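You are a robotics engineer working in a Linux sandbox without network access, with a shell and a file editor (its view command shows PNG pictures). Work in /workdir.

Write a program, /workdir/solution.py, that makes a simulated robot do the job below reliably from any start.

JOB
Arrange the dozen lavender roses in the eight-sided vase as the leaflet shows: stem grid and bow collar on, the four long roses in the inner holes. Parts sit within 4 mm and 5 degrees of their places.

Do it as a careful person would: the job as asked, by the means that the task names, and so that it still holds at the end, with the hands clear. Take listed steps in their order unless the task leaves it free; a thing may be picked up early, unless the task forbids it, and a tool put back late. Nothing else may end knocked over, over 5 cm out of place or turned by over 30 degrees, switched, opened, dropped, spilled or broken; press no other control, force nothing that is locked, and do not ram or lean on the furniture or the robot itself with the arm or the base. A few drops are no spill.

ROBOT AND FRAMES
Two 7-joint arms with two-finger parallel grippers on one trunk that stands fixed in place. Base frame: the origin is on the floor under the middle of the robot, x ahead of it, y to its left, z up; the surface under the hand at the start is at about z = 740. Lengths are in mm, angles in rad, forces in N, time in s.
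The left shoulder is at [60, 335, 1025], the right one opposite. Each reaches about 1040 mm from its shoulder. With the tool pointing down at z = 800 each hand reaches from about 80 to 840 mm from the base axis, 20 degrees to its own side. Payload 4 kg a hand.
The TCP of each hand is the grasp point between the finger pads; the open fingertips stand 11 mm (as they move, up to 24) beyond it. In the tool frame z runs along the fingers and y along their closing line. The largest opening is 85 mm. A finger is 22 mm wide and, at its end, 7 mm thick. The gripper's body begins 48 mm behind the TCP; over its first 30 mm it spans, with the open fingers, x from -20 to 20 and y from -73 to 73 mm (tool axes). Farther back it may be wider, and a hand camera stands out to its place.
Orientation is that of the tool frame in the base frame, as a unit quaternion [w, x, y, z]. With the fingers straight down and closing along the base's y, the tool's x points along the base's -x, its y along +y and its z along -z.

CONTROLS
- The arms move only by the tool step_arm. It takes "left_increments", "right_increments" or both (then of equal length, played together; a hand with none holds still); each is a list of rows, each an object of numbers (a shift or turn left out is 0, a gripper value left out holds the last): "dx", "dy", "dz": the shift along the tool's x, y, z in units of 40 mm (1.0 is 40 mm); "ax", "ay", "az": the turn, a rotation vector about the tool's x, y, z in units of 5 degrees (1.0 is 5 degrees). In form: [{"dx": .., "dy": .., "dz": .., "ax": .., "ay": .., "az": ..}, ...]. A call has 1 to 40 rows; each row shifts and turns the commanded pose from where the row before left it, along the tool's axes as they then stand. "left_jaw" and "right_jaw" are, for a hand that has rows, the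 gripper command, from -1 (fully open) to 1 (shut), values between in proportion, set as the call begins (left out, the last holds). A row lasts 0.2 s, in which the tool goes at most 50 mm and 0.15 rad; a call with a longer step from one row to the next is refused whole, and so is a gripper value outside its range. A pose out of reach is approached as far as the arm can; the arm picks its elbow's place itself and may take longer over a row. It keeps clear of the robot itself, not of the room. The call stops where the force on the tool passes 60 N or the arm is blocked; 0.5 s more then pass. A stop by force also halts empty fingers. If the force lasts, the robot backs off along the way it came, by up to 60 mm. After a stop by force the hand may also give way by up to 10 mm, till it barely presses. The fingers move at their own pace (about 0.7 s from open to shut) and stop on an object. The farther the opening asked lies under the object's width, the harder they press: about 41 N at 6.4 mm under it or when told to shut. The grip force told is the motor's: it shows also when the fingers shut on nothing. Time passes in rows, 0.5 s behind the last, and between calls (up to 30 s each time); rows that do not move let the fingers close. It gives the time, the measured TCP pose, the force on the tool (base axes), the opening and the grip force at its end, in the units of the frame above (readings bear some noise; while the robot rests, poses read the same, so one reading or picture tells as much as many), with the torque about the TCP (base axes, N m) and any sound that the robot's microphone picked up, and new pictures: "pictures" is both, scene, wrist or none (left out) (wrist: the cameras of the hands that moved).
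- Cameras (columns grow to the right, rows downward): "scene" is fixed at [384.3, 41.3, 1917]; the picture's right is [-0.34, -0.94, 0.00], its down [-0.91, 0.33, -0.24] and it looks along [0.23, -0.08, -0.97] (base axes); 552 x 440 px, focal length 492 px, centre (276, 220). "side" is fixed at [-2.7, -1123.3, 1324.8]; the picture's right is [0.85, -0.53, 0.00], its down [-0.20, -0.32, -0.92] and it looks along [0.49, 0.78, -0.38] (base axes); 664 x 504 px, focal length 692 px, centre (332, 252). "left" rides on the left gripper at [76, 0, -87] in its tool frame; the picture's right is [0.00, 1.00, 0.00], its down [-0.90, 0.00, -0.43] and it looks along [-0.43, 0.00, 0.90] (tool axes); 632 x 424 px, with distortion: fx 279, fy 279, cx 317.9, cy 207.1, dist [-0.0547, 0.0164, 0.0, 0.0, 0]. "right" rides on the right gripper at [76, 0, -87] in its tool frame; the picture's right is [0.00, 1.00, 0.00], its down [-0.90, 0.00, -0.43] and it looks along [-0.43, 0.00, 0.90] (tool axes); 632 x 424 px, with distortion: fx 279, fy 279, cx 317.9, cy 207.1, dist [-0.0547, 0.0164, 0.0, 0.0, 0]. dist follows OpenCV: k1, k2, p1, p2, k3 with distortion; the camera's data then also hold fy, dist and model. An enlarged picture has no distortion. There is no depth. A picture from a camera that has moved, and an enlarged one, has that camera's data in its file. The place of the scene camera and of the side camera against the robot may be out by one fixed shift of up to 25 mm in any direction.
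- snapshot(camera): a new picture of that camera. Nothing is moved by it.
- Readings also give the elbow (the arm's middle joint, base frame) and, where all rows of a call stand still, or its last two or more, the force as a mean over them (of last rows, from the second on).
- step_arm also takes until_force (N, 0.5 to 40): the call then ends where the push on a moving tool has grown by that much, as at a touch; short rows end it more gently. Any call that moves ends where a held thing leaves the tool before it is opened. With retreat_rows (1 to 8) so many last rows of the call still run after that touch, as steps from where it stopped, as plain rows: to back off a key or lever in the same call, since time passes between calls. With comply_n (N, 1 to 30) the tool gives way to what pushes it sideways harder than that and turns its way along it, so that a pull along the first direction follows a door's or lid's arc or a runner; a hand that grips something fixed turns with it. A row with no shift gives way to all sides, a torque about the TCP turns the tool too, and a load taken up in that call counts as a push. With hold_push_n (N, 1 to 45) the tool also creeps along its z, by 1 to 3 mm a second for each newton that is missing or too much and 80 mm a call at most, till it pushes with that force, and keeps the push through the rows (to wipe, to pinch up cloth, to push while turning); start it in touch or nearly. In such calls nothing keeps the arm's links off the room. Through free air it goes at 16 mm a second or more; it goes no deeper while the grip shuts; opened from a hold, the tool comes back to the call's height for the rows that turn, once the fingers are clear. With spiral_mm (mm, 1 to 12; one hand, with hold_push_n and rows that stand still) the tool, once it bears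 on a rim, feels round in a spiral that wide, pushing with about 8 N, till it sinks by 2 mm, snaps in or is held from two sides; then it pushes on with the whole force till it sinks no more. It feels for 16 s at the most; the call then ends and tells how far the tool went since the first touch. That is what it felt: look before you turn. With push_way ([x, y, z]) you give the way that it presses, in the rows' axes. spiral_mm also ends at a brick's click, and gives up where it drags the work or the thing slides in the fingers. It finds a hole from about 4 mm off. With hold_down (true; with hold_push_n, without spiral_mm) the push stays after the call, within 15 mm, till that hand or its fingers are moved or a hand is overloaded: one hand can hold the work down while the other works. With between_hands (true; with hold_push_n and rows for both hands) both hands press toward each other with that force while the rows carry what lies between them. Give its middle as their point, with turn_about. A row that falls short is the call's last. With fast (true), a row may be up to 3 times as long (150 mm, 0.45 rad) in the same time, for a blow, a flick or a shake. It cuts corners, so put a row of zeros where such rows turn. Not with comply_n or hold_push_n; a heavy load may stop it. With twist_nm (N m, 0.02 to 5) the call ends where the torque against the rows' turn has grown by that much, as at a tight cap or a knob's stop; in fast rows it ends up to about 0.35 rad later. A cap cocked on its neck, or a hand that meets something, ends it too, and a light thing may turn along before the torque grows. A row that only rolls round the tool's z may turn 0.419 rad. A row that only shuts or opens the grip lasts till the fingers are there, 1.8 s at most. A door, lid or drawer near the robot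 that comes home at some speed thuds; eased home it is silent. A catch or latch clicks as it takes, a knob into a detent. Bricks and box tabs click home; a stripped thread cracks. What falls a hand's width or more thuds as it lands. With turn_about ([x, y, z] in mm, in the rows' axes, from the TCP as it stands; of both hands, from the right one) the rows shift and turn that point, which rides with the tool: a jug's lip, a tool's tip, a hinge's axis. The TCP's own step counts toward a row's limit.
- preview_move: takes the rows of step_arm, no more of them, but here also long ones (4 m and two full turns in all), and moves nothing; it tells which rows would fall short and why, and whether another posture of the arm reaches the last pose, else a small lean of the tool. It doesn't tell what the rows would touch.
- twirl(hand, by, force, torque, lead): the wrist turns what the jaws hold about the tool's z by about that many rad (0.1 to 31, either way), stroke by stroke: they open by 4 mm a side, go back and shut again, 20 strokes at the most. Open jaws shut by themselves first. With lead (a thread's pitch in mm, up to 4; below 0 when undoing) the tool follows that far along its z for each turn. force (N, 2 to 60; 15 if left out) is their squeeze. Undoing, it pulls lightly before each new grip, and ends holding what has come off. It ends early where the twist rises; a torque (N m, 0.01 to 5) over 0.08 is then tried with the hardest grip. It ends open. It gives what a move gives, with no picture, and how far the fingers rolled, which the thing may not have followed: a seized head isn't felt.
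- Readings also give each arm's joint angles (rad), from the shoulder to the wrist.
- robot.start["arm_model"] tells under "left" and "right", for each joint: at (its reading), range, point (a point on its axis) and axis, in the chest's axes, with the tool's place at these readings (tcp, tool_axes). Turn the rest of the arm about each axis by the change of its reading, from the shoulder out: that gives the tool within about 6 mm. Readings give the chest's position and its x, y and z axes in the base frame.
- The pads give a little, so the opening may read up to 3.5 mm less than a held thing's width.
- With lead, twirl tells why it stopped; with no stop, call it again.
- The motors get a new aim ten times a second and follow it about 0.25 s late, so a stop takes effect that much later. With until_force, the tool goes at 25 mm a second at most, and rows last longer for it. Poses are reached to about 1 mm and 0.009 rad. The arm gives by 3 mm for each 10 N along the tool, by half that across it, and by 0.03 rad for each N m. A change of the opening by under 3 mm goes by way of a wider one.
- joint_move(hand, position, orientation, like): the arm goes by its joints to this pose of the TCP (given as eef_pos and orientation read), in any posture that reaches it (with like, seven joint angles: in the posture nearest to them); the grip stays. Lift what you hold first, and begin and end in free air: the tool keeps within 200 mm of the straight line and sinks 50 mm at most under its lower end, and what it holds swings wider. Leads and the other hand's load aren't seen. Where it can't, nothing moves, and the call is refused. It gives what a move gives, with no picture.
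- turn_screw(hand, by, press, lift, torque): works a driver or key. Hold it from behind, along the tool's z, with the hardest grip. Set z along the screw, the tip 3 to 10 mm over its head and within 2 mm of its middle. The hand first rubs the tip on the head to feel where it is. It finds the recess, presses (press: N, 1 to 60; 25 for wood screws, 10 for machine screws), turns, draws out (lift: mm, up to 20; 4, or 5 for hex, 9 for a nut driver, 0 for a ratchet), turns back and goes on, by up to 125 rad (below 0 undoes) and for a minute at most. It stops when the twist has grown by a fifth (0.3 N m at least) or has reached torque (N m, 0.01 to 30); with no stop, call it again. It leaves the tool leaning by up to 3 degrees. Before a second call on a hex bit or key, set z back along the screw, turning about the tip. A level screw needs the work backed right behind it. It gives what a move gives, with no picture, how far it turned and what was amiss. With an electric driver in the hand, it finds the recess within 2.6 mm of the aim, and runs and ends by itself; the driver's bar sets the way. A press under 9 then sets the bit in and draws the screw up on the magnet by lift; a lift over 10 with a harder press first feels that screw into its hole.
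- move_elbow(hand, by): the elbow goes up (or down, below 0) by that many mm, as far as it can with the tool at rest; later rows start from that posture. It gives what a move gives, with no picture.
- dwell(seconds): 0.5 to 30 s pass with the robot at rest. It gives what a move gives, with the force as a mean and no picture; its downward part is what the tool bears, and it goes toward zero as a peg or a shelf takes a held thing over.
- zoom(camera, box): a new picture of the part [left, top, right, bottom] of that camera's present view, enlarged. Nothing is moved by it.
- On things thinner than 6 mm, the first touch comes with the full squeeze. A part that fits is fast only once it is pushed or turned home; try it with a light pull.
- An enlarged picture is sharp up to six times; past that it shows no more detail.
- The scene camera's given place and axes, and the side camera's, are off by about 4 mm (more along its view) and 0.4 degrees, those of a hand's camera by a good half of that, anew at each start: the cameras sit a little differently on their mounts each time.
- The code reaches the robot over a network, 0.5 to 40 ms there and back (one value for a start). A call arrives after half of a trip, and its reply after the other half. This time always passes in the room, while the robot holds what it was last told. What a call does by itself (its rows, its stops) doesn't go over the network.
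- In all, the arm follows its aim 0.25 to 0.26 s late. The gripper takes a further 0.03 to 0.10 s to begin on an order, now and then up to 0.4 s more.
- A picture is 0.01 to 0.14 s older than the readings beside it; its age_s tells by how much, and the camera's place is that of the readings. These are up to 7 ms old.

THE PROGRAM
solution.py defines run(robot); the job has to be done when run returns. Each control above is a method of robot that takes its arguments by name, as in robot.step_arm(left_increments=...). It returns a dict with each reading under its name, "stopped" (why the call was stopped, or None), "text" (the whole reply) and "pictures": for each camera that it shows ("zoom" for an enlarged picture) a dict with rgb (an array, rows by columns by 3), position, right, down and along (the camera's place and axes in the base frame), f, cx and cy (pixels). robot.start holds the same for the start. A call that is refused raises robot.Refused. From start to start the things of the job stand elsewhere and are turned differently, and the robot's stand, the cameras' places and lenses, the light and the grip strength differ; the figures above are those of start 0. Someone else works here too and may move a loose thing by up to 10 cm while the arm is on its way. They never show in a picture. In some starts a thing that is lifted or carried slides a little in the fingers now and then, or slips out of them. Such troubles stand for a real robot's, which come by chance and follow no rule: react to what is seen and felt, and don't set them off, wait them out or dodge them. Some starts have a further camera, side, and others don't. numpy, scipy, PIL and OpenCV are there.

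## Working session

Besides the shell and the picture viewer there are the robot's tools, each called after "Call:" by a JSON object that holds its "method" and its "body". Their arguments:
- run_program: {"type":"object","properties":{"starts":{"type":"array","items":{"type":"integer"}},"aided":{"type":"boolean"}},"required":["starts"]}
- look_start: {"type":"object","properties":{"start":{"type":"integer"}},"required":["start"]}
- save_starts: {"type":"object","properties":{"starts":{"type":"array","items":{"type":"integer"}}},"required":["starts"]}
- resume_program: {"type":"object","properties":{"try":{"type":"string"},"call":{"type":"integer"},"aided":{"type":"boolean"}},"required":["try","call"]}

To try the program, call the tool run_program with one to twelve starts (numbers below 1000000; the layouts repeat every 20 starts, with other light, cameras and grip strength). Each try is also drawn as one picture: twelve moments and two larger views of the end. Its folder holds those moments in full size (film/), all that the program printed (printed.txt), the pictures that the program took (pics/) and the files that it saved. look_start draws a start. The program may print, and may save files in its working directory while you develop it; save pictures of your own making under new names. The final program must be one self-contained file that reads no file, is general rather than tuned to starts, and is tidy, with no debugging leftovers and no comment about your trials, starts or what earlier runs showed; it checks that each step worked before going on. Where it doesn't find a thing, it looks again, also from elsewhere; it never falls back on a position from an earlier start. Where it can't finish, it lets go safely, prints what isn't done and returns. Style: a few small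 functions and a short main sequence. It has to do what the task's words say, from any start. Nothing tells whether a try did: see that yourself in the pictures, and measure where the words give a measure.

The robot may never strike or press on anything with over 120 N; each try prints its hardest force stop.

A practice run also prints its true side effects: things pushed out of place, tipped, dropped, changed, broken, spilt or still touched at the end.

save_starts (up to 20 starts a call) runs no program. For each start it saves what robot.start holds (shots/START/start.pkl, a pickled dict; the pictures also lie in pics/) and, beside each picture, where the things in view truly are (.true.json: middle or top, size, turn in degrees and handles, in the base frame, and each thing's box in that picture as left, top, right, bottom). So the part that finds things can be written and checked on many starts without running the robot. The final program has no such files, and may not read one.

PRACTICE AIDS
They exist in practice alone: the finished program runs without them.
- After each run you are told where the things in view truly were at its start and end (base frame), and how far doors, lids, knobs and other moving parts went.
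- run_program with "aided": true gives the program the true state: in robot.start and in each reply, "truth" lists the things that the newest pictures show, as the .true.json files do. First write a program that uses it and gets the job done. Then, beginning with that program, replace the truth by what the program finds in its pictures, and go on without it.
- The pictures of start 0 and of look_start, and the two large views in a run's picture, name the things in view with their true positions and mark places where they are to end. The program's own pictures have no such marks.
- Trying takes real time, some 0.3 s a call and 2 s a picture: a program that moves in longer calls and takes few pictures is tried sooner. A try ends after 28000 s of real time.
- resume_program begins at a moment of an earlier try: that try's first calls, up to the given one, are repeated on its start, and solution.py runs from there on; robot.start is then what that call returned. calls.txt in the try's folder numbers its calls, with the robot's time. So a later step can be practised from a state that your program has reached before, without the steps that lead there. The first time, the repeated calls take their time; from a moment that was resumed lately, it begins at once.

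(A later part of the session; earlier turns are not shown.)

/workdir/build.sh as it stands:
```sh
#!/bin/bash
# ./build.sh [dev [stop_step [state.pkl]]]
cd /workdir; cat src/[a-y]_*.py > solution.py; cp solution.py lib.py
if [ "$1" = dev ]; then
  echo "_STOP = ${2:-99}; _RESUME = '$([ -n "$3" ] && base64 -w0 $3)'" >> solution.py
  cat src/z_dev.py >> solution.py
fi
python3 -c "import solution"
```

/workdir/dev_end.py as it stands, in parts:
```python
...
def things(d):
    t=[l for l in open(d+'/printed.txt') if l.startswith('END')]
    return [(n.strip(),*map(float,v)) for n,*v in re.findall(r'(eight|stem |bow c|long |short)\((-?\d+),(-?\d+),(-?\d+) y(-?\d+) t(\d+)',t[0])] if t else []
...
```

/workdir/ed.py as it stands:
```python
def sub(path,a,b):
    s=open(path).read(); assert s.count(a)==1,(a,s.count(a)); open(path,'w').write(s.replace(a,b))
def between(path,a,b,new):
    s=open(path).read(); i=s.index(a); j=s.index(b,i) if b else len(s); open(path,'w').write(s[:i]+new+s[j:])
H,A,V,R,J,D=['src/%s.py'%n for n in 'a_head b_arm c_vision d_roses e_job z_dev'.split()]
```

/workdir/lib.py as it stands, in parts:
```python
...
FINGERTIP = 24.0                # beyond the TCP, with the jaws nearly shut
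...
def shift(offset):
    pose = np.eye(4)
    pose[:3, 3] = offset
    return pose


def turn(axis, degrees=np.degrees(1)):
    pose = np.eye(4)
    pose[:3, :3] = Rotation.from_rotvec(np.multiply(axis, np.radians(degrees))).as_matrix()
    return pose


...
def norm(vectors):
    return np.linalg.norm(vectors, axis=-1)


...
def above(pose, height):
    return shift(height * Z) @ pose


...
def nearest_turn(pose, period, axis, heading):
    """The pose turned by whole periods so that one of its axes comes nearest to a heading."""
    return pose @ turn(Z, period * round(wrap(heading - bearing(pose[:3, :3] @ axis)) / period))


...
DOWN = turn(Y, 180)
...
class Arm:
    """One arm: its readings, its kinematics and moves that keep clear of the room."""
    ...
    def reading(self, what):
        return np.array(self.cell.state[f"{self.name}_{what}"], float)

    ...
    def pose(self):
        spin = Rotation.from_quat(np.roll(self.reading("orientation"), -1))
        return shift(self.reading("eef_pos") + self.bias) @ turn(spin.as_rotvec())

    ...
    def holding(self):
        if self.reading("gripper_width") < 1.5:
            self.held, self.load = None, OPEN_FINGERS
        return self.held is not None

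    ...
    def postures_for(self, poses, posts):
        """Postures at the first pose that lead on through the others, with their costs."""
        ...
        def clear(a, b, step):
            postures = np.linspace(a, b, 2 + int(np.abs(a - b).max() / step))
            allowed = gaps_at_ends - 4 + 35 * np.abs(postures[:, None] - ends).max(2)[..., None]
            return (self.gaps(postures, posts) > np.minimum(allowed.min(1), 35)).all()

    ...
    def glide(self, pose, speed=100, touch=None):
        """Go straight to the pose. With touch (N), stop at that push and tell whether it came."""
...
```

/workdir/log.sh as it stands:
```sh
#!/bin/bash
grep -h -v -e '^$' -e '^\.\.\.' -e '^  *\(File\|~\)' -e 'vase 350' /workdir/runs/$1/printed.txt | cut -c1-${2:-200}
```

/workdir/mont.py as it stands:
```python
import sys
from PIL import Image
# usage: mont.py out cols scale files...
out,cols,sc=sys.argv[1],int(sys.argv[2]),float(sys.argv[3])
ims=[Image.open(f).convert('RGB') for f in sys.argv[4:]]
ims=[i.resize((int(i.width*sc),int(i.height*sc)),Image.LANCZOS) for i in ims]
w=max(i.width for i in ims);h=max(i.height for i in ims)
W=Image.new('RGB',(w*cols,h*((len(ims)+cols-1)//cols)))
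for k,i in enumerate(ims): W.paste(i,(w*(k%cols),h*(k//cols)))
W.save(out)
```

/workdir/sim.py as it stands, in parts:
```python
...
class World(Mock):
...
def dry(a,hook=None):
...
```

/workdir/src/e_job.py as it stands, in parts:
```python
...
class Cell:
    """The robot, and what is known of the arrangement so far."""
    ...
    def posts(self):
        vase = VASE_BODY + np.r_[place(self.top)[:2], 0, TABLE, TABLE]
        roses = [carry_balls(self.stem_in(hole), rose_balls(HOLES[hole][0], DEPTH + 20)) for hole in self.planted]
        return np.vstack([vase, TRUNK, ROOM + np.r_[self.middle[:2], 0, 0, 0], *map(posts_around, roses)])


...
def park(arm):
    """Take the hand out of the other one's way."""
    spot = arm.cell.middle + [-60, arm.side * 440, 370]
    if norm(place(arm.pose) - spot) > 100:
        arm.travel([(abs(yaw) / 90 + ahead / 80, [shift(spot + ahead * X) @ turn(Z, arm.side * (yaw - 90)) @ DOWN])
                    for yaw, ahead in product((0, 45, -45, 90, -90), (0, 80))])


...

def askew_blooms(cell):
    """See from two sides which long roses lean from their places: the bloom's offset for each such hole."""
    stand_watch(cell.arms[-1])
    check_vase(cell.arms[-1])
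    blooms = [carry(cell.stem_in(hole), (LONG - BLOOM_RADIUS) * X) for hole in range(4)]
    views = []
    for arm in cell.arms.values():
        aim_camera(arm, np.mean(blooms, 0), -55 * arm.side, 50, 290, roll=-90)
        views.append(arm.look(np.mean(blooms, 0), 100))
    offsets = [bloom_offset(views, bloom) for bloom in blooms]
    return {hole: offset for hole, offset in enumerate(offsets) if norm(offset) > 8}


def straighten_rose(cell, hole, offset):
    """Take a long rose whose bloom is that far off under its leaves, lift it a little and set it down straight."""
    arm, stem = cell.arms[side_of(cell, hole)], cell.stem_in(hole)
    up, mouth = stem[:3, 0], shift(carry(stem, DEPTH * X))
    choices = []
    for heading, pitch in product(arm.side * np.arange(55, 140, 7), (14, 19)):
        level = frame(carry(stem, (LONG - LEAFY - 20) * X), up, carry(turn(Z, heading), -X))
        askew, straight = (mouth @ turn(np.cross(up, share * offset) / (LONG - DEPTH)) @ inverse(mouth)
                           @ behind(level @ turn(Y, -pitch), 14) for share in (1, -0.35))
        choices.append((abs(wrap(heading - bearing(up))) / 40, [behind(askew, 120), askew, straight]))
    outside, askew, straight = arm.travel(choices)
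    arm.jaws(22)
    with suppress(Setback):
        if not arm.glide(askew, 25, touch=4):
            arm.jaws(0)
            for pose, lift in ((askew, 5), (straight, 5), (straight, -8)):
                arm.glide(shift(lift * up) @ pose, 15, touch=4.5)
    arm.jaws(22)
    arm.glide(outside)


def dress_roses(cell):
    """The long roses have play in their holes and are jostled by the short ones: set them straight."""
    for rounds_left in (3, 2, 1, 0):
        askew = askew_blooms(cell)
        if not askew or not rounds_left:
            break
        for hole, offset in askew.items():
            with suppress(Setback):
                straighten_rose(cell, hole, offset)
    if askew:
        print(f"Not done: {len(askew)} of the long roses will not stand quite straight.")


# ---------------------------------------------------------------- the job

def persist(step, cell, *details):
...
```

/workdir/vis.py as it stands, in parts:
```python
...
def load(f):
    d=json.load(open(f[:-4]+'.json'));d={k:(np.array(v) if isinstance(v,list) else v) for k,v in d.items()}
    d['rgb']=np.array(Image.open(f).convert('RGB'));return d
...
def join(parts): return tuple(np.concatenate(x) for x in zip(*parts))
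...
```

```bash
cd /workdir && ./log.sh 033_start192 150 | sed -n '/ROUND 3/,/ROUND 4/p'; for d in runs/033*; do echo $d; python3 - $d <<'EOF'
import sys
cur={}
for l in open(sys.argv[1]+'/printed.txt'):
    if 'DEV' in l: cur.update(eval(l[l.index('{'):l.rindex('}')+1]))
    if l.startswith('ROUND') or 'step 7 ' in l: print('  ',l[:7],cur.get('g'),*['%+.1f,%+.1f |'%cur[h][:2] for h in range(4) if h in cur])
EOF
done
```

```text
ROUND 3 v2 +6.0,+0.5 | v3 +7.0,+0.5 | v0 +10.7,-1.6 | v1 -0.0,+1.1 |
    1338/742 glide touch False [ 470.1   49.1 1274.9] left [-0.2  0.8  0.1] F [-0.7 -0.3 -0.1] w 22.1
    1340/744 glide touch False [ 470.6   49.5 1279.3] left [ 0.2  0.9 -0.4] F [ 0.2  0.2 -0.7] w 6.5
    1341/745 glide touch False [ 469.4   43.6 1280.2] left [ 0.6 -0.1 -0.1] F [ 0.   0.2 -0.8] w 6.5
      DEV 746 step_arm until_force {0: (-0.2, -0.1, 3)} [469.9, 42.3, 1276.4] [359.2, -137.4, 1521.3]
    1343/746 glide touch True [ 468.5   43.2 1275.7] left [-0.   0.3  8.4] F [ 0.6 -0.2  1.1] w 6.5
      DEV 748 step_arm left_jaw {0: (5.7, 1.2, 5)} [469.7, 42.3, 1275.7] [359.2, -137.4, 1521.3]
    before release F [ 0.8 -0.3 -0.8] [-2. -1.  2.] 0.0 7.2
1348/750 straighten_rose  0 -> None
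    1359/753 glide touch False [ 401.5   22.6 1274.8] left [ 0.3  0.3 -0.3] F [-0.4  0.3 -0.2] w 22.0
    1361/755 glide touch False [ 401.    22.7 1279.7] left [ 0.1  0.3 -0.4] F [ 0.  -0.7 -1.3] w 5.7
    1362/756 glide touch False [ 406.1   19.9 1280.7] left [-0.6 -0.6  0.1] F [-1.2  0.6 -1.7] w 5.7
      DEV 757 step_arm until_force {1: (-0.3, -2.4, 3)} [408.5, 19.6, 1276.2] [359.2, -137.4, 1521.3]
    1364/757 glide touch True [ 407.1   20.5 1275.5] left [-0.3  0.3  7.9] F [-0.1 -0.5  0.5] w 5.7
    before release F [-0.1 -0.5  0.5] [ 2.  2. -1.] 32.0 5.7
      DEV 758 step_arm left_jaw {1: (1.5, -1.6, 4)} [408.5, 19.7, 1276.2] [359.2, -137.4, 1521.3]
1366/759 straighten_rose  1 -> None
    1378/762 glide touch False [ 424.2  -67.5 1275. ] left [0.  0.1 0.6] F [ 0.  -0.8 -0.1] w 22.0
    1380/764 glide touch False [ 424.4  -67.4 1279.6] left [0.3 0.4 0.2] F [ 0.   0.8 -0.5] w 5.9
    1381/765 glide touch False [ 429.   -59.9 1280.5] left [ 0.1 -0.1  0.1] F [ 0.3 -0.3 -1.2] w 5.9
      DEV 766 step_arm until_force {2: (-1.1, -0.5, 3)} [371.9, 132.2, 1309.9] [429.4, -60.1, 1274.8]
    1382/766 glide touch True [ 429.4  -60.1 1275.9] left [ 0.2 -1.   8.5] F [ 0.9 -0.2  0.2] w 5.9
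    before release F [ 0.  -1.3  5.3] [-4. -1. -1.] 32.0 5.9
      DEV 768 step_arm right_jaw {2: (0.7, 0.2, 4)} [371.9, 132.2, 1309.9] [429.2, -60.1, 1274.8]
1386/769 straighten_rose  2 -> None
    1400/775 glide touch False [ 493.3  -37.4 1274.9] left [ 0.1  0.2 -0.6] F [-0.3 -0.7 -0.5] w 21.8
      DEV 776 step_arm right_jaw {3: (-0.6, 0.8, 3)} [371.9, 132.2, 1309.9] [493.3, -37.5, 1273.7]
    1402/777 glide touch False [ 493.4  -37.6 1281.2] left [-0.1  0.2  0.7] F [ 0.1  0.  -0.7] w 6.0
    1402/778 glide touch False [ 493.2  -39.  1280.6] left [ 0.1 -0.3  0.1] F [-0.5  0.2 -0.8] w 6.0
      DEV 779 step_arm until_force {3: (-0.2, -0.1, 3)} [371.9, 132.2, 1309.9] [493.2, -38.7, 1273.6]
    1404/779 glide touch True [ 493.2  -38.7 1274.7] left [ 0.8 -0.3  7.2] F [ 1.2 -0.2  0.6] w 6.0
      DEV 780 step_arm right_jaw {3: (0.6, -2.0, 4)} [371.9, 132.2, 1309.9] [492.3, -37.8, 1273.6]
    before release F [ 0.8 -0.1  0.3] [ 0. -2.  0.] 1.1 6.0
      DEV 781 step_arm right_jaw {3: (3.4, -0.8, 4)} [371.9, 132.2, 1309.9] [492.3, -37.8, 1273.6]
1408/782 straighten_rose  3 -> None
1423/792 see_part  grid on the vase -> (<[450.5  -7.6 945.6] [21.7  0.   0. ]> 0.71)
1436/799 bloom_offset  -> [ 3.2 12.5  0. ]
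1436/799 bloom_offset  -> [-3.  -0.8  0. ]
1436/799 bloom_offset  -> [ 0.7 -1.5  0. ]
1436/799 bloom_offset  -> [ 6.6 -7.5  0. ]
ROUND 4 v3 +12.7,+1.8 | v0 +2.5,+1.8 | v1 +1.1,+1.2 | v2 +9.0,-4.4 |
runs/033_start105
   ===== 4 (450.0, 40.0, -67.0) +1.1,-0.7 | +1.3,-3.8 | -3.9,-1.7 | -0.2,-0.1 |
   ROUND 0 (451.0, 40.0, -68.0) +2.3,-3.5 | +0.4,-4.2 | -3.3,-0.4 | +3.4,-0.8 |
   ROUND 1 (451.0, 40.0, -68.0) +1.1,-0.7 | +0.7,+0.2 | +3.9,+0.5 | +2.8,-2.2 |
   ROUND 2 (451.0, 40.0, -68.0) +0.6,-2.0 | +1.5,-1.6 | +0.4,+1.2 | +3.9,+0.5 |
   ROUND 3 (451.0, 40.0, -68.0) +1.1,-0.7 | +0.2,-1.1 | +2.0,-0.3 | +5.0,-2.3 |
   ROUND 4 (451.0, 40.0, -68.0) +1.1,-0.7 | -0.2,-0.1 | +2.6,+1.0 | +2.0,-0.3 |
runs/033_start168
   ===== 4 (451.0, 90.0, -68.0) -0.2,-0.1 | -0.6,+0.8 | -0.6,+0.8 | +0.7,+0.2 |
   ROUND 0 (451.0, 91.0, -68.0) +2.2,+1.9 | +1.1,-0.7 | -2.4,+0.0 | +0.4,+1.2 |
   ROUND 1 (451.0, 91.0, -68.0) +3.4,-0.8 | +0.2,-1.1 | +1.7,+0.6 | +2.0,-0.3 |
   ROUND 2 (451.0, 91.0, -68.0) +2.0,-0.3 | +1.9,-2.5 | +0.7,+0.2 | +1.3,+1.5 |
   ROUND 3 (451.0, 91.0, -68.0) +1.1,-0.7 | +1.9,-2.5 | +3.0,+0.1 | +2.0,-0.3 |
   ROUND 4 (451.0, 91.0, -68.0) +2.0,-0.3 | +2.0,-0.3 | +1.1,-0.7 | +2.0,-0.3 |
runs/033_start192
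   ===== 4 (450.0, -11.0, -67.0) +3.4,-0.8 | +0.6,-2.0 | -0.6,+0.8 | -0.2,-0.1 |
   ROUND 0 (450.0, -9.0, -68.0) +5.7,+1.2 | +2.1,-5.7 | -2.0,-0.9 | -0.0,+2.1 |
   ROUND 1 (450.0, -9.0, -68.0) +2.0,-0.3 | +1.3,+1.5 | +1.1,-0.7 | +3.4,-0.8 |
   ROUND 2 (450.0, -9.0, -68.0) +1.1,-0.7 | +1.0,-2.9 | +1.1,-0.7 | +1.7,+0.6 |
   ROUND 3 (450.0, -9.0, -68.0) +3.0,+0.1 | +2.8,-2.2 | +3.4,-0.8 | +0.4,+1.2 |
   ROUND 4 (450.0, -9.0, -68.0) +5.7,+1.2 | +1.5,-1.6 | +0.7,+0.2 | +3.4,-0.8 |
runs/033_start9
   ===== 5 (500.0, 40.0, -68.0) +0.2,-1.1 | +0.2,-1.1 | -1.5,+0.4 | -1.0,+1.7 |
   ROUND 0 (500.0, 39.0, -68.0) -1.1,-0.5 | +0.7,+0.2 | +0.7,+0.2 | -0.2,-0.1 |
   ROUND 1 (500.0, 39.0, -68.0) +0.7,+0.2 | +1.1,-0.7 | +2.0,-0.3 | +2.8,-2.2 |
   ROUND 2 (500.0, 39.0, -68.0) -0.6,+0.8 | +2.0,-0.3 | +1.7,+0.6 | +0.7,+0.2 |
   ROUND 3 (500.0, 39.0, -68.0) +0.7,+0.2 | +0.7,+0.2 | +3.0,+0.1 | +1.1,-0.7 |
   ROUND 4 (500.0, 39.0, -68.0) +1.1,-0.7 | +5.2,-0.1 | +2.0,-0.3 | +0.2,-1.1 |
```

```bash
cd /workdir; ./log.sh 033_start105 170 | grep -v -e DEV -e TRUE | sed -n '/step 2 /,/step 4/p'; ./log.sh 033_start9 170 | grep -v -e TRUE| sed -n '/step 12 /,/step 13/p';  ./log.sh 033_start192 170 | grep -v -e TRUE| sed -n '/step 12 /,/step 13/p'; ls runs/033_start192/pics | sed -n '/^4[2-5]/p'; ls runs/033_start105/pics | sed -n '/^1[4-5]/p'; ls runs/033_start9/pics | sed -n '/^4[89]/p'
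```

```text
===== 180/85 step 2 fit_collar () <[450.4  40.4 944.4] [22.7  0.   0. ]>
182/87 see_part  bow collar -> (<[439.4  40.4 935. ] [74.7  0.   0. ]> 0.23)
182/88 match_part  bow collar 450 -> (0.49 <[623.   40.5 770.4] [0. 0. 0.]>)
182/89 match_part  bow collar 450 -> (0.40 <[615.   52.5 770.4] [0. 0. 0.]>)
189/92 see_part  bow collar -> (<[623.7  40.8 770. ] [89.6  0.   0. ]> 0.89)
204/98 fit_part  bow collar -> (<[623.2  40.9 770.7] [89.6  0.   0. ]> 0.80)
    207/99 glide touch False [615.3 113.2 781. ] left [ 0.6  0.  -1. ] F [ 0.1 -0.2  0.9] w 27.0
211/102 take left 26.50 14.50 -> <[615.2 113.1 781.2] [  7.   0. 180.]>
213/103 !!!!! SETBACK the left arm finds no clear way
fit collar: the left arm finds no clear way
217/104 !!!!! SETBACK the left arm finds no clear way
fit collar: the left arm finds no clear way
233/111 see_part  grid on the vase -> (<[448.8  41.7 945.6] [22.9  0.   0. ]> 0.88)
233/113 held part <[-3.  72.  10.2] [-82.   -1.  179.4]> shares (0.54 0.54 0.54 0.49)
    243/115 glide touch False [ 485.   -24.  1002.8] left [ 0.5 -1.1 -0.6] F [ 0.8  0.5 -0.8] w 14.9
    244/116 glide touch False [485.1 -22.8 989.6] left [ 0.8 -0.7  0.8] F [0.  0.5 0.2] w 14.9
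    246/117 glide touch False [484.  -22.1 976.8] left [-0.  -0.   0.5] F [-0.9 -0.2  0. ] w 14.9
    247/118 glide touch True [483.7 -22.4 969.5] left [-0.7  0.1  7.3] F [ 1.   0.8 -0.2] w 14.9
257/124 see_part  grid on the vase -> (<[449.8  40.7 944.6] [22.9  0.   0. ]> 0.96)
258/126 see_part  bow collar -> (<[449.   40.3 948. ] [-65.8   0.    0. ]> 0.81)
===== 258/126 step 3 plant_rose (1) <[450.4  40.4 944.4] [22.7  0.   0. ]>
277/133 seek_rose left 699.00 -> (Rose699<[946.3 322.5 743.4] [179.7  -1.8   0. ]> 385.00 0)
    282/138 glide touch False [561.6 322.7 765.2] left [-0.2 -0.5 -1.3] F [0.4 0.2 0. ] w 18.8
287/141 take left 19 6.30 -> <[561.5 322.8 765. ] [179.9  -1.9 179.8]>
287/142 see_held_rose left -> <[-385.3    0.     6.7] [  0.   -0.3 180. ]>
296/146 see_part  grid on the vase -> (<[450.3  41.6 945.6] [22.9  0.   0. ]> 0.95)
296/147 see_held_rose left -> <[-385.3   -0.     0.9] [  0.   -1.2 180. ]>
296/147 held <[-385.3   -0.     0.9] [  0.   -1.2 180. ]>
298/149 stem_shows  45.00 -> False
301/150 insert_rose SETBACK the stem did not go down its hole
301/150 !!!!! SETBACK the stem did not go down its hole
plant rose: the stem did not go down its hole
303/153 see_part  grid on the vase -> (<[450.6  41.5 945.5] [22.9  0.   0. ]> 0.95)
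303/154 see_held_rose left -> <[-389.1    0.    -9.2] [  0.   -1.7 180. ]>
303/154 held <[-389.1    0.    -9.2] [  0.   -1.7 180. ]>
306/156 stem_shows  45.00 -> True
    308/157 glide touch False [ 409.7   60.2 1353.4] left [ 0.4 -0.8 -0.7] F [ 0.   0.1 -0.2] w 6.1
    309/158 glide touch False [ 409.6   61.6 1341.3] left [-0.2 -0.5  0.8] F [ 0.3 -0.7 -1.1] w 6.1
    310/159 glide touch False [ 411.3   61.1 1314.1] left [-0.  -0.8  0.4] F [-0.1  0.1 -0.2] w 6.1
    318/160 glide touch True [ 418.7   59.3 1148.3] left [-1.9  0.9 26.3] F [-0.3 -1.  -0.8] w 6.1
321/162 insert_rose left 1 -> None
321/163 stem_shows  207.00 -> True
===== 321/163 step 4 plant_rose (0) <[450.4  40.4 944.4] [22.7  0.   0. ]>
===== 863/459 step 12 plant_rose (4) <[499.5  39.2 944.8] [22.4  0.   0. ]>
      DEV 460 joint_move orientation {0: (-0.3, -2.4, 3), 1: (-0.2, -0.1, 3), 3: (0.4, 1.2, 3), 2: (-0.6, 0.8, 3)} [577.3, 265.4, 1088.7] [310.2, 80.3, 1168.2]
878/466 seek_rose left 499.00 -> (Rose499<[270.4 218.5 743.5] [-0.1 -2.5  0. ]> 305.00 0)
    883/471 glide touch False [574.4 217.  767.7] left [-0.2 -0.5 -0.3] F [-0.7  0.  -0.6] w 19.0
887/474 take left 19 6.30 -> <[574.5 217.  767.9] [  -0.2   -2.7 -180. ]>
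887/475 see_held_rose left -> <[-424.9   -0.    11.7] [  0.    0.3 180. ]>
   REFUSED joint_move it found no way there; nothing moved
899/482 see_part  grid on the vase -> (<[501.2  40.1 945.3] [22.2  0.   0. ]> 0.74)
899/483 see_held_rose left -> <[-300.9    0.     8.7] [  0.   -0.2 180. ]>
899/483 held <[-300.9    0.     8.7] [  0.   -0.2 180. ]>
902/485 stem_shows  45.00 -> True
    903/486 glide touch False [ 566.9  113.7 1263.3] left [-0.1  0.   0.9] F [-0.5 -0.1  0.4] w 5.8
    904/487 glide touch False [ 565.4  112.1 1248.1] left [-0.6  0.   0. ] F [ 0.3  0.6 -0.4] w 5.8
    905/488 glide touch True [ 565.3  112.1 1246.7] left [ 1.2  2.9 24.1] F [-0.2 -0.1  0.4] w 5.8
909/490 insert_rose SETBACK the stem did not go down its hole
909/490 !!!!! SETBACK the stem did not go down its hole
plant rose: the stem did not go down its hole
912/493 see_part  grid on the vase -> (<[501.   40.1 945.4] [22.2  0.   0. ]> 0.75)
912/494 see_held_rose left -> <[-304.9    0.     2.1] [  0.   -0.5 180. ]>
912/494 held <[-304.9    0.     2.1] [  0.   -0.5 180. ]>
914/496 stem_shows  45.00 -> True
    916/497 glide touch False [ 566.9  109.7 1266.8] left [ 0.3  0.5 -0.2] F [ 0.  -0.3 -0.8] w 5.8
    917/498 glide touch False [ 566.   108.6 1253.3] left [0.4 0.7 0.2] F [-0.4 -1.1 -0.8] w 5.8
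    919/499 glide touch False [ 563.9  105.1 1227.3] left [ 0.6 -0.3  0.2] F [ 0.5  0.6 -0.5] w 5.8
      DEV 500 step_arm until_force {'g': (500.0, 39.0, -68.0)} [547.6, 89.9, 1061.0] [310.2, 80.3, 1168.2]
    926/500 glide touch True [ 547.5   88.8 1060.5] left [ 1.8  0.8 23.8] F [0.6 0.3 0.6] w 5.8
929/502 insert_rose left 4 -> None
929/503 stem_shows  207.00 -> True
===== 929/503 step 13 plant_rose (6) <[499.5  39.2 944.8] [22.4  0.   0. ]>
===== 738/405 step 12 plant_rose (4) <[449.2  -8.7 945. ] [22.6  0.   0. ]>
      DEV 407 joint_move orientation {0: (4.4, 1.8, 5), 1: (3.2, -3.1, 4), 3: (-1.6, -1.8, 3), 2: (0.0, -3.3, 3)} [532.1, 217.8, 1089.1] [259.5, 32.0, 1167.7]
754/412 seek_rose left 499.00 -> (Rose499<[220.3 170.1 743.5] [-0.1 -2.5  0. ]> 316.00 0)
    760/417 glide touch False [534.5 168.8 767.6] left [-1.   0.2 -0.8] F [ 0.5 -0.1 -0.4] w 18.5
764/420 take left 19 6.30 -> <[535.2 167.9 768.7] [   0.    -2.3 -180. ]>
764/421 see_held_rose left -> <[-435.7   -0.     9.7] [  0.   -0.3 180. ]>
774/425 see_part  grid on the vase -> (<[449.1  -8.8 945.5] [21.8  0.   0. ]> 0.73)
774/426 see_held_rose left -> <[-311.7   -0.    14.4] [  0.   -0.2 180. ]>
774/426 held <[-311.7   -0.    14.4] [  0.   -0.2 180. ]>
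777/428 stem_shows  45.00 -> True
    778/429 glide touch False [ 519.2   71.3 1272.9] left [0.5 0.6 0.3] F [-0.9  0.  -1.5] w 6.2
    780/430 glide touch False [ 517.4   69.6 1258.8] left [0.1 0.5 0.3] F [ 0.5 -0.4  0.1] w 6.2
    781/431 glide touch False [ 515.    67.2 1232.6] left [-0.   0.5 -0.1] F [-0.7 -0.9 -0.2] w 6.2
    788/432 glide touch True [ 502.    55.3 1094.2] left [ 4.3  4.4 52.4] F [-0.6 -1.2 -1.1] w 6.2
    JAM 788/432
      DEV 437 step_arm left_increments {'g': (450.0, -10.0, -68.0), 0: (4.8, 0.8, 5), 1: (3.0, -5.3, 4), 3: (-0.6, 0.8, 3), 2: (-1.3, -2.8, 3)} [521.4, 71.4, 1287.2] [259
795/438 insert_rose SETBACK the stem did not go down its hole
795/438 !!!!! SETBACK the stem did not go down its hole
plant rose: the stem did not go down its hole
798/441 see_part  grid on the vase -> (<[449.8  -8.2 945.4] [21.7  0.   0. ]> 0.74)
798/442 see_held_rose left -> <[-311.7    0.    18.5] [  0.    0.5 180. ]>
798/442 held <[-311.7    0.    18.5] [  0.    0.5 180. ]>
801/444 stem_shows  45.00 -> True
    802/445 glide touch False [ 518.6   71.8 1273. ] left [0.9 0.1 0.1] F [ 0.6  0.4 -0.4] w 6.2
    804/446 glide touch False [ 517.2   72.1 1258.6] left [ 0.8  1.2 -0.2] F [-0.4  0.  -0.8] w 6.2
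    805/447 glide touch False [ 513.9   67.5 1233.6] left [-0.1 -0.5  0.4] F [-1.  -0.8 -0.8] w 6.2
      DEV 448 step_arm until_force {'g': (450.0, -9.0, -68.0), 0: (5.7, 1.2, 5), 3: (-0.0, 2.1, 3), 2: (-1.6, -1.8, 3)} [504.9, 57.4, 1116.9] [259.5, 32.0, 1167.7]
    811/448 glide touch True [ 503.5   58.3 1116.2] left [ 6.9  6.5 73.7] F [-1.1  0.3  0.1] w 6.6
    JAM 811/448
      DEV 453 step_arm left_increments {2: (-2.0, -0.9, 3)} [520.8, 71.6, 1289.5] [259.6, 32.1, 1167.7]
818/454 insert_rose SETBACK the stem did not go down its hole
818/454 !!!!! SETBACK the stem did not go down its hole
plant rose: the stem did not go down its hole
822/457 see_part  grid on the vase -> (<[450.4  -7.7 945.5] [21.9  0.   0. ]> 0.73)
822/458 see_held_rose left -> <[-311.6    0.    23. ] [  0.    1.5 180. ]>
822/458 held <[-311.6    0.    23. ] [  0.    1.5 180. ]>
824/460 stem_shows  45.00 -> True
    826/461 glide touch False [ 515.6   71.2 1274.2] left [ 1.2 -0.3  0.5] F [ 0.   0.2 -0.6] w 6.0
    827/462 glide touch False [ 512.8   70.  1259.4] left [ 0.2 -0.5 -0.1] F [-0.6  0.3 -0.2] w 6.0
    829/463 glide touch False [ 510.2   68.3 1234.7] left [-0.   0.3  0.7] F [ 0.7  0.3 -0.1] w 6.0
    836/464 glide touch True [ 494.4   53.6 1067.2] left [ 1.4  2.7 24. ] F [-0.1 -0.7  1. ] w 6.1
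840/466 insert_rose left 4 -> None
840/467 stem_shows  207.00 -> True
===== 840/467 step 13 plant_rose (6) <[449.2  -8.7 945. ] [22.6  0.   0. ]>
422_left.json
422_left.png
431_left.json
431_left.png
437_zoom.json
437_zoom.png
443_zoom.json
443_zoom.png
444_zoom.json
444_zoom.png
446_zoom.json
446_zoom.png
453_zoom.json
453_zoom.png
457_left.json
457_left.png
151_zoom.json
151_zoom.png
153_zoom.json
153_zoom.png
156_left.json
156_left.png
488_left.json
488_left.png
494_zoom.json
494_zoom.png
```

```bash
cd /workdir && for f in runs/033_start192/pics/*.json; do python3 - $f <<'EOF'
import json,sys
d=json.load(open(sys.argv[1])); t=d.get('time_s',d.get('time'))
if t and 770<t<830: print(sys.argv[1],t,d.get('position'))
EOF
done; ls runs/033_start192/pics | wc -l; cat runs/033_start192/pics/443_zoom.json; python3 mont.py /tmp/m.png 3 0.8 runs/033_start192/pics/{437_zoom,443_zoom,444_zoom,446_zoom,453_zoom,457_left}.png
```

```text
310
{"position": [169.6, -37.2, 1183.8], "right": [-0.614, 0.7892, 0.0058], "down": [0.3222, 0.2439, 0.9147], "along": [0.7205, 0.5635, -0.4041], "f": 949.4, "cx": 768.0, "cy": 581.5, "age_s": 0.03}
```

View /tmp/m.png

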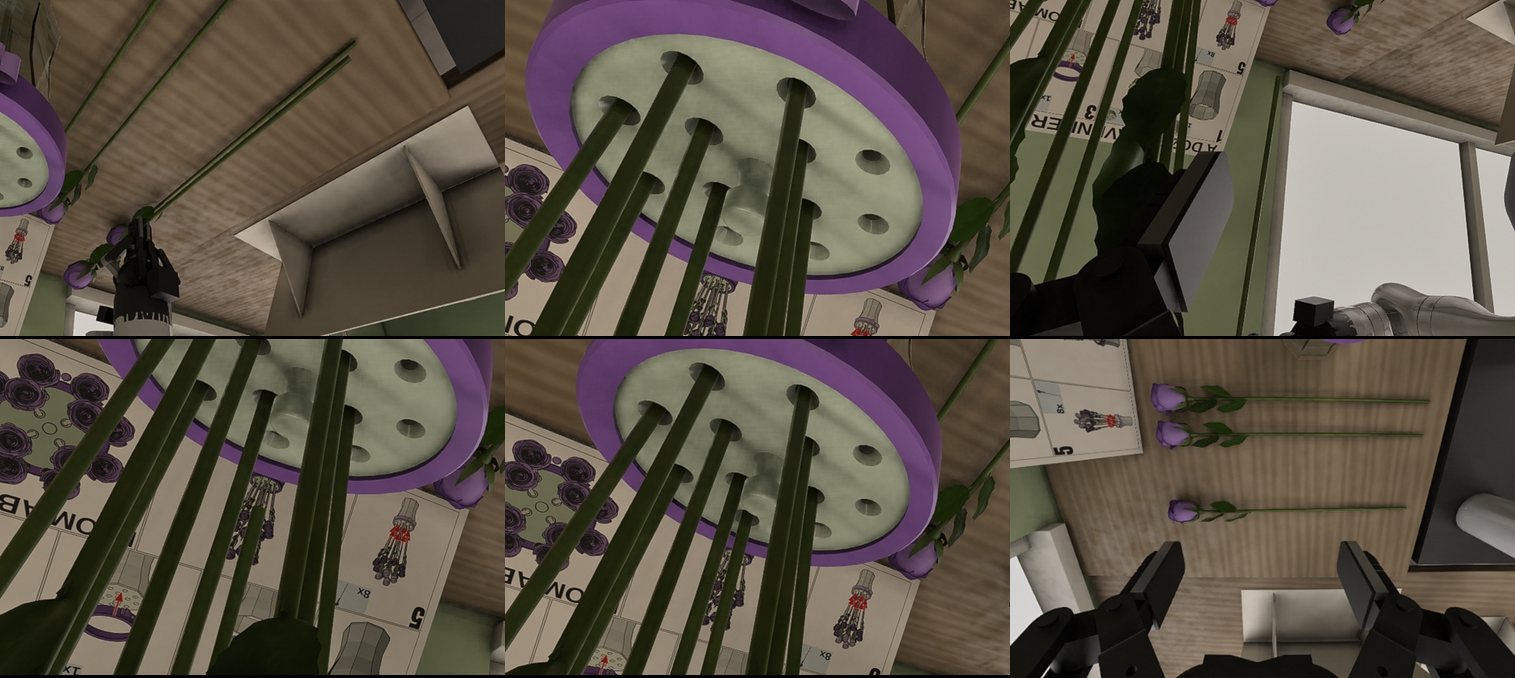

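```bash
cd /workdir && cat > t31.py <<'EOF'
from dev_end import *
import collections
for r in ('025','029','030','033'):
    R=[];Tl=[]
    for d in sorted(glob.glob(f'runs/{r}*')):
        T=[t for t in things(d) if t[0]=='short' and t[3]>1000]
        if len(T)==8:
            P=np.array([t[1:3] for t in T]); R+=[np.linalg.norm(P-P.mean(0),axis=1).mean().round(2)]; Tl+=[t[5] for t in T]
    print(r,R,collections.Counter(Tl))
EOF
python3 t31.py; grep -h -A9 PROBE runs/020_start1/printed.txt | head -40; grep -h 'TRUE.*short' runs/033_start9/printed.txt | grep -o 'short([0-9-]*,[0-9-]*,1[0-9][0-9][0-9] [^)]*)' | tr '\n' ' '
```

```text
025 [np.float64(59.03), np.float64(59.11)] Counter({9.0: 14, 8.0: 2})
029 [np.float64(58.76), np.float64(58.85), np.float64(58.94)] Counter({9.0: 22, 8.0: 2})
030 [np.float64(58.84), np.float64(58.94), np.float64(58.72)] Counter({9.0: 20, 8.0: 3, 7.0: 1})
033 [np.float64(58.93), np.float64(58.85), np.float64(58.85), np.float64(58.9)] Counter({9.0: 28, 8.0: 3, 7.0: 1})
PROBE 11 (0, 0)
    213/114 glide touch False [ 533.9  101.1 1260.8] left [ 0.5 -0.4 -0.8] F [-0.2 -0.2 -0.7] w 5.9
    214/115 glide touch False [ 530.7  101.1 1248.3] left [-0.5 -0.7  0.1] F [ 1.  -0.9  0. ] w 5.9
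   P -10 False tip [-10.9  -0.5  -0.9] grip [294.1   0.2  -0.1] FT [-0.5 -0.2 -0.6  1.3  1.4 -1.5]
   P -25 False tip [-25.   -1.1  -0.4] grip [280.   -0.4   0.4] FT [-0.5 -0.7  0.7  1.5  6.   2.1]
   P -40 False tip [-40.3  -0.9  -0.3] grip [264.7  -0.5   0.8] FT [-0.8 -0.2  0.   1.7  8.2  2.3]
   P -60 False tip [-59.5  -1.1  -0.5] grip [245.5  -0.5   0.3] FT [-0.5 -0.8 -0.   0.7  5.9 -1.2]
   P -90 False tip [-89.8  -0.6  -0.3] grip [215.2   0.4   0.7] FT [-1.6 -0.3  0.3 -0.3  4.4 -2.8]
   P -130 False tip [-130.    -0.5   -0.4] grip [175.    0.2   0.4] FT [-0.7 -0.6  0.1 -1.3  4.9 -1.9]
   P -170 False tip [-170.9   -0.4   -0.7] grip [134.1   0.2   0.1] FT [-0.9 -0.7  1.   3.3  1.2 -1.4]
--
PROBE 11 (0, 2)
    272/140 glide touch False [ 535.    98.7 1260.4] left [ 0.7 -0.4 -1. ] F [-0.5 -0.5  0.1] w 5.9
    273/141 glide touch False [ 532.9   99.2 1247.9] left [ 0.4 -0.1 -0.1] F [-0.9  0.1 -0.3] w 5.9
   P -10 False tip [-10.9  -0.2   0.5] grip [294.1  -0.2   2. ] FT [-0.2 -0.1 -1.  -1.6  7.3  4.6]
   P -25 False tip [-26.1  -0.1   0.6] grip [278.9  -0.1   2.1] FT [-0.5 -0.2  0.2 -0.5  7.8  3.4]
   P -40 False tip [-40.3  -0.4   0.5] grip [264.6  -0.7   1.8] FT [-0.3 -0.6 -0.6 -3.4  6.1  0.7]
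   P -60 False tip [-59.4   0.1   0.4] grip [245.6   0.1   1.9] FT [ 0.  -0.4 -0.8  0.6  5.3  0.1]
   P -90 False tip [-90.   -0.1  -0.5] grip [215.   -0.1   1. ] FT [-0.1 -0.9 -0.7 -3.6  3.2 -1.4]
   P -130 False tip [-129.1    0.4    0.6] grip [175.9   0.4   2.1] FT [ 0.2 -0.4 -0.7 -3.6 11.1 -3.3]
   P -170 False tip [-170.     0.6    0.2] grip [135.    0.6   1.7] FT [ 0.2 -0.8 -1.   0.1  3.3  3. ]
--
PROBE 11 (0, -2)
    330/166 glide touch False [ 532.6  103.3 1261.9] left [-0.3  0.2  0.1] F [-0.2 -0.5 -0.4] w 5.9
    331/167 glide touch False [ 531.6  102.3 1248.3] left [-0.2 -0.9  0.5] F [ 0.2 -0.2  0.5] w 5.9
   P -10 False tip [-10.4   0.6  -2. ] grip [294.6   0.6  -2. ] FT [ -0.4  -1.   -0.6  -0.5 -14.   -0. ]
   P -25 False tip [-25.4   0.7  -2.4] grip [279.6   0.5  -1.5] FT [-1.1  0.1 -0.5 -2.6 -5.1 -0.3]
   P -40 False tip [-39.6   0.5  -1.9] grip [265.4   0.3  -1. ] FT [ 0.2 -0.6  0.  -0.2 -2.6 -1.2]
   P -60 False tip [-60.1   0.6  -2. ] grip [244.9  -0.1  -1. ] FT [-0.6 -1.7  1.  -3.5 -3.   2.1]
   P -90 False tip [-90.1  -0.7  -2.6] grip [214.9  -1.1  -1.4] FT [ 0.5 -1.   0.3 -2.5 -1.1  4.6]
   P -130 False tip [-129.3   -0.2   -2. ] grip [175.7  -0.9  -1. ] FT [-1.5 -1.1 -0.1 -2.2  0.   2.1]
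   P -170 False tip [-168.8    0.4   -2. ] grip [136.2   0.2  -1.1] FT [-0.2 -0.7 -0.6  0.7 -2.   0.8]
--
PROBE 11 (2, 0)
    388/192 glide touch False [ 532.1  100.  1262.2] left [ 0.3 -0.3  0.3] F [-0.4 -0.3 -1.1] w 5.9
    389/193 glide touch False [ 530.2  100.  1247.7] left [ 0.5 -0.5 -0.1] F [ 0.7 -0.4 -0.4] w 5.9
   P -10 False tip [-8.5  2.  -0.5] grip [296.5   2.4   0.4] FT [-0.1  0.1 -0.7 -4.1 -4.5 -4.9]
   P -25 False tip [-24.9   1.7  -0.4] grip [280.1   1.5   0.5] FT [ -0.6   0.2  -2.   -4.9 -10.4  -3.7]
   P -40 False tip [-39.8   2.   -0.3] grip [265.2   2.7   0.8] FT [-0.2 -0.4 -0.5 -4.5 -1.4 -8.2]
   P -60 False tip [-58.4   2.   -0.7] grip [246.6   2.2   1.1] FT [-0.5  0.7 -0.6 -5.6 -0.2 -5.5]
short(393,-119,1233 y83 t7) short(413,41,1233 y83 t7) short(441,41,1007 y82 t9) short(600,-177,1232 y104 t7) short(561,-21,1230 y104 t7) short(542,-1,1007 y104 t9) short(438,-181,1229 y67 t7) short(439,-19,1232 y66 t7) short(458,-1,1007 y67 t9) short(499,-208,1233 y90 t7) short(500,-46,1230 y90 t7) short(500,-18,1007 y90 t8) short(625,195,1232 y-104 t8) short(588,41,1231 y-104 t7) short(559,39,1007 y-104 t9) short(580,259,1232 y-97 t7) short(562,100,1229 y-97 t7) short(582,263,1238 y-97 t7) short(580,262,1224 y-97 t7) short(543,80,1007 y-96 t9) short(438,261,1237 y-90 t8) short(441,101,1230 y-90 t8) short(458,82,1007 y-89 t9) short(500,296,1229 y-68 t2) short(502,126,1230 y-68 t7) short(499,99,1007 y-67 t9) 
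```

```bash
cd /workdir && cat > /tmp/e.py <<'EOF'
import sys; sys.path.insert(0,'/workdir')
from ed import *
sub(J,'''                arm.glide(shift(lift * up) @ pose, 15, touch=4.5)
''','''                arm.glide(shift(lift * up) @ pose, 15, touch=4.5)
            arm.glide(above(arm.aim, -1.2))
''')
sub(J,'def askew_blooms(cell):','def askew_blooms(cell, slack):')
sub(J,'norm(offset) > 8}','norm(offset) > slack}')
between(J,'def dress_roses','# ---------------------------------------------------------------- the job','''def dress_roses(cell):
    """The long roses have play in their holes and are jostled by the short ones: set them straight."""
    askew = askew_blooms(cell, 6)
    for slack in np.linspace(6, 9, 6):
        if not askew:
            return
        for hole, offset in askew.items():
            with suppress(Setback):
                straighten_rose(cell, hole, offset)
        askew = askew_blooms(cell, slack)
    if askew:
        print(f"Not done: {len(askew)} of the long roses will not stand quite straight.")


''')
EOF
python3 /tmp/e.py && ./build.sh && cat why.py; cat > t32.py <<'EOF'
from sim import *
def go(a):
    H=[]
    def hook(W,c):
        lib.planting_order=lambda c:[]; lib.dress_roses=lambda c:None
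        for arm in c.arms.values(): arm.random=np.random.default_rng(a[1])
        T=lib.Arm.travel; R=lib.Arm.route
        def route(arm,goal,posts):
            r=R(arm,goal,posts); L.append(goal); return r
        L=[]
        def travel(arm,ch):
            L.clear()
            try: return T(arm,ch)
            except Setback:
                H.append(f"   {arm.name} now {arm.reading('joint angles')} goals {np.array(L)[:2].round(2).tolist()} held {arm.holding()}"); raise
        lib.Arm.travel=travel; lib.Arm.route=route
    return dry(a,hook),H
from multiprocessing import Pool
with Pool(maxtasksperchild=1) as p:
    for r,h in p.imap(go,[(n,s) for s in range(4) for n in (0,1,3,4,5,8,9,10,11,12)]): print(r); h and print('\n'.join(h[:2]))
EOF
time python3 t32.py
```

```text
< truncated: earlier output is in /tmp/bash_jobs.1000/5dd78fafe6eb/stdout >
[455.  40.] t=173.4 cpu=34 
12/0 [450. -10.] t=160.2 cpu=35 
0/1 [550. -10.] t=244.9 cpu=76 2:left arm finds no clear wa@pick_part>travel x6 | 2:right arm finds no clear w@pick_part>travel x6 | Not done: 'g' and what follows it; 0 of 12 roses are in the vase. x1
   left now [ 0.2000124   1.15115927 -0.5481094   0.4226058   0.17024173  1.31711578
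  0.83914377] goals [] held False
   left now [ 0.19059275  1.15896109 -0.61484185  0.42113213  0.23623232  1.31989306
  0.82361868] goals [] held False
1/1 [441. 143.] t=168.3 cpu=34 
3/1 [500.  90.] t=174.5 cpu=28 
4/1 [550.  90.] t=165.7 cpu=23 
5/1 [450.  40.] t=168.5 cpu=25 
8/1 [450.  90.] t=156.5 cpu=26 
9/1 [500.  40.] t=173.2 cpu=31 2:left arm finds no clear wa@set_down>travel x1
   left now [ 0.30059584  1.12468339 -0.34003954  0.46402021  0.30552657  1.57601206
 -0.42217129] goals [[0.38, 0.77, -0.63, 0.78, 0.43, 1.69, 2.14], [0.39, 0.76, -0.6, 0.78, 0.4, 1.69, 2.15]] held True
10/1 [500. -10.] t=152.9 cpu=26 
11/1 [455.  40.] t=178.3 cpu=33 
12/1 [450. -10.] t=160.5 cpu=26 
0/2 [550. -10.] t=198.0 cpu=40 2:left arm finds no clear wa@pick_part>travel x2
   left now [ 0.09038709  0.97730205 -0.54236691  0.83329443  0.11860401  1.10301251
  0.83628363] goals [] held False
   left now [ 0.06735877  0.99248921 -0.62105796  0.83147048  0.19710942  1.10777959
  0.80046462] goals [] held False
1/2 [441. 143.] t=209.7 cpu=40 1:left arm finds no clear wa@pick_part>travel x2
   left now [-0.57531932  0.58640058 -1.49634497  2.05779006  0.33298964  1.20290995
  1.8714822 ] goals [] held False
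   left now [-0.52218664  0.72408114 -1.39723747  1.94005738  0.33230159  1.31435449
  1.93427929] goals [] held False
3/2 [500.  90.] t=179.6 cpu=31 
4/2 [550.  90.] t=162.6 cpu=26 
5/2 [450.  40.] t=174.3 cpu=41 2:left arm finds no clear wa@set_down>travel x7
   left now [ 0.3755525   0.9953293  -0.3664642   0.76032257  0.30874467  1.42492875
 -0.14810112] goals [[-0.26, 0.65, -1.24, 1.31, 0.61, 1.58, 2.48], [-0.26, 0.65, -1.23, 1.31, 0.61, 1.58, 2.48]] held True
   left now [ 0.3755525   0.9953293  -0.3664642   0.76032257  0.30874467  1.42492875
 -0.14810112] goals [[-0.26, 0.65, -1.24, 1.31, 0.61, 1.58, 2.48], [-0.25, 0.64, -1.22, 1.31, 0.6, 1.58, 2.49]] held True
8/2 [450.  90.] t=188.1 cpu=33 1:left arm finds no clear wa@set_down>travel x1
   left now [ 0.06874353  0.50861801 -1.15039763  1.94908277  0.54197654  1.03874414
  1.34377826] goals [[-0.21, 0.53, -1.15, 1.38, 0.48, 1.53, 1.78], [-0.2, 0.51, -1.12, 1.38, 0.46, 1.52, 1.79]] held True
9/2 [500.  40.] t=172.4 cpu=26 
10/2 [500. -10.] t=192.5 cpu=36 2:left arm finds no clear wa@pick_part>travel x2
   left now [ 0.18626899  1.17225097 -0.63473506  0.39265784  0.17265458  1.46431731
  1.16113557] goals [] held False
   left now [ 0.1764354   1.18230443 -0.717552    0.39099624  0.25266502  1.46759672
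  1.14351972] goals [] held False
11/2 [455.  40.] t=167.5 cpu=33 2:left arm finds no clear wa@set_down>travel x1
   left now [ 0.26454455  0.85425816 -0.24252157  1.03232764  0.19050682  1.27506625
 -0.58090847] goals [[0.46, 0.77, -0.76, 0.83, 0.5, 1.69, 1.88], [0.46, 0.77, -0.76, 0.83, 0.5, 1.69, 1.88]] held True
12/2 [450. -10.] t=149.3 cpu=22 
0/3 [550. -10.] t=220.8 cpu=41 2:left arm finds no clear wa@pick_part>travel x2
   left now [ 0.21555898  1.09554813 -0.50645164  0.54673742  0.1301192   1.23782595
  0.80632103] goals [] held False
   left now [ 0.19559218  1.11005829 -0.61151224  0.54432438  0.23432838  1.24288741
  0.77470459] goals [] held False
1/3 [441. 143.] t=194.6 cpu=41 1:left arm finds no clear wa@set_down>travel x3
   left now [-0.28286424  0.36139801 -1.28391219  2.13756307  0.43208272  0.94395559
  1.50697443] goals [[-0.3, 0.48, -1.21, 1.46, 0.45, 1.51, 1.87], [-0.3, 0.49, -1.21, 1.46, 0.45, 1.51, 1.87]] held True
   left now [-0.28286424  0.36139801 -1.28391219  2.13756307  0.43208272  0.94395559
  1.50697443] goals [[-0.3, 0.49, -1.21, 1.46, 0.45, 1.51, 1.87], [-0.3, 0.49, -1.23, 1.46, 0.46, 1.51, 1.86]] held True
Still running in the background as job /tmp/bash_jobs.1000/5dd78fafe6eb (pid 9016).
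```

```bash
cd /workdir && sleep 60; tail -15 /tmp/bash_jobs.1000/5dd78fafe6eb/stdout | grep '/' ; head -20 /tmp/bash_jobs.1000/5dd78fafe6eb/stdout; cat > t33.py <<'EOF'
from sim import *
def go(a):
    n,dx,dy=a; W=World(n,0); c=W.cell=lib.Cell(W); c.top=above(W.P['vase'],6)
    for arm in c.arms.values(): park(arm)
    seat=nearest_turn(above(c.top,2.5),90,-Y,180); pose=shift([dx-6.5,dy,0])@W.P['bow collar']; o=[]
    for arm in c.arms.values():
      for T in (0,20,32,45):
        k=0
        for angle,flip,tilt in product(np.arange(-127.5,130,15),(0,1),{T,-T}):
            g=turn(Z,angle)@shift([0,73,-12])@turn(Y,tilt)@shift(FINGERTIP*Z)@turn(Z,180*flip)@DOWN
            k+=bool(arm.postures_for([above(pose@g,120),pose@g],c.posts()) and arm.postures_for([above(seat@g,110)],c.posts()))
        o.append(f'{arm.name[0]}{T}:{k}')
    return a,*o
from multiprocessing import Pool
with Pool(maxtasksperchild=1) as p:
    for r in p.imap(go,[(0,0,0),(0,40,0),(0,70,0),(0,100,0),(0,0,90),(0,0,-90),(4,60,0),(4,100,0),(10,100,0)]): print(*r,flush=True)
EOF
time python3 t33.py
```

```text
1/3 [441. 143.] t=194.6 cpu=41 1:left arm finds no clear wa@set_down>travel x3
3/3 [500.  90.] t=201.9 cpu=33 
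4/3 [550.  90.] t=165.3 cpu=24 
5/3 [450.  40.] t=174.1 cpu=38 1:left arm finds no clear wa@set_down>travel x1
8/3 [450.  90.] t=154.6 cpu=34 
from sim import *
from collections import Counter
def names(arm):
    c=arm.cell; n=len(c.posts()); return ['vase']*3+['trunk']*3+['wall']+['leaf']*(len(ROOM)-1)+['rose']*(n-6-len(ROOM))+['o%d'%i for i in range(len(arm.other.posts()))]+['own']
def explain(arm,choices):
    posts=np.r_[arm.cell.posts(),arm.other.posts()]; N=names(arm); q0=arm.reading('joint angles'); g=arm.gaps(q0[None],posts)[0]
    print('now',q0,place(arm.pose),N[g.argmin()],g.min().round(),'other',place(arm.other.pose),arm.other.reading('joint angles'))
    for price,poses in sorted(choices,key=lambda c:c[0])[:30]:
        first,good=arm.solve(poses[0],np.clip(arm.random.normal(EASY,1,(300,7)),arm.low,arm.high)); first=last=first[good&(first[:,1]>0)&(first[:,5]>0)]; why=['ok']*len(first)
        for k,pose in enumerate(poses):
            if not len(last): break
            q,good=arm.solve(pose,last); B=arm.balls(q); G=arm.gaps(q,posts) if k==0 else gaps_to_posts(B[:,2:LINKS+len(HAND)-3],posts)
            for i in range(len(q)):
                if why[i]=='ok':
                    if not good[i]: why[i]=f'{k}ik{np.minimum(q[i]-arm.low,arm.high-q[i]).argmin()}'
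                    elif G[i].min()<8:
                        j=G[i].argmin(); b=-1 if j==len(posts) else np.argmin([gaps_to_posts(B[i,m:m+1],posts[j:j+1])[0] for m in range(B.shape[1] if k==0 else 21)]); why[i]=f'{k}{N[j]}-b{b}'
                    elif np.abs(q[i]-last[i]).max()>1: why[i]=f'{k}jump'
            last=q
        ok=[q for q,w in zip(first,why) if w=='ok']
(0, 0, 0) l0:0 l20:0 l32:2 l45:0 r0:2 r20:1 r32:0 r45:0
(0, 40, 0) l0:0 l20:0 l32:0 l45:0 r0:0 r20:2 r32:2 r45:0
(0, 70, 0) l0:0 l20:0 l32:0 l45:0 r0:0 r20:0 r32:0 r45:0
(0, 100, 0) l0:0 l20:0 l32:0 l45:0 r0:0 r20:0 r32:0 r45:0
(0, 0, 90) l0:1 l20:0 l32:0 l45:0 r0:0 r20:0 r32:0 r45:0
(0, 0, -90) l0:0 l20:0 l32:0 l45:0 r0:7 r20:4 r32:4 r45:2
(4, 60, 0) l0:8 l20:2 l32:2 l45:2 r0:0 r20:0 r32:0 r45:0
(4, 100, 0) l0:0 l20:4 l32:2 l45:3 r0:0 r20:0 r32:0 r45:0
(10, 100, 0) l0:0 l20:6 l32:4 l45:0 r0:2 r20:4 r32:2 r45:0
real	2m30.490s
user	2m36.651s
sys	0m0.395s
```

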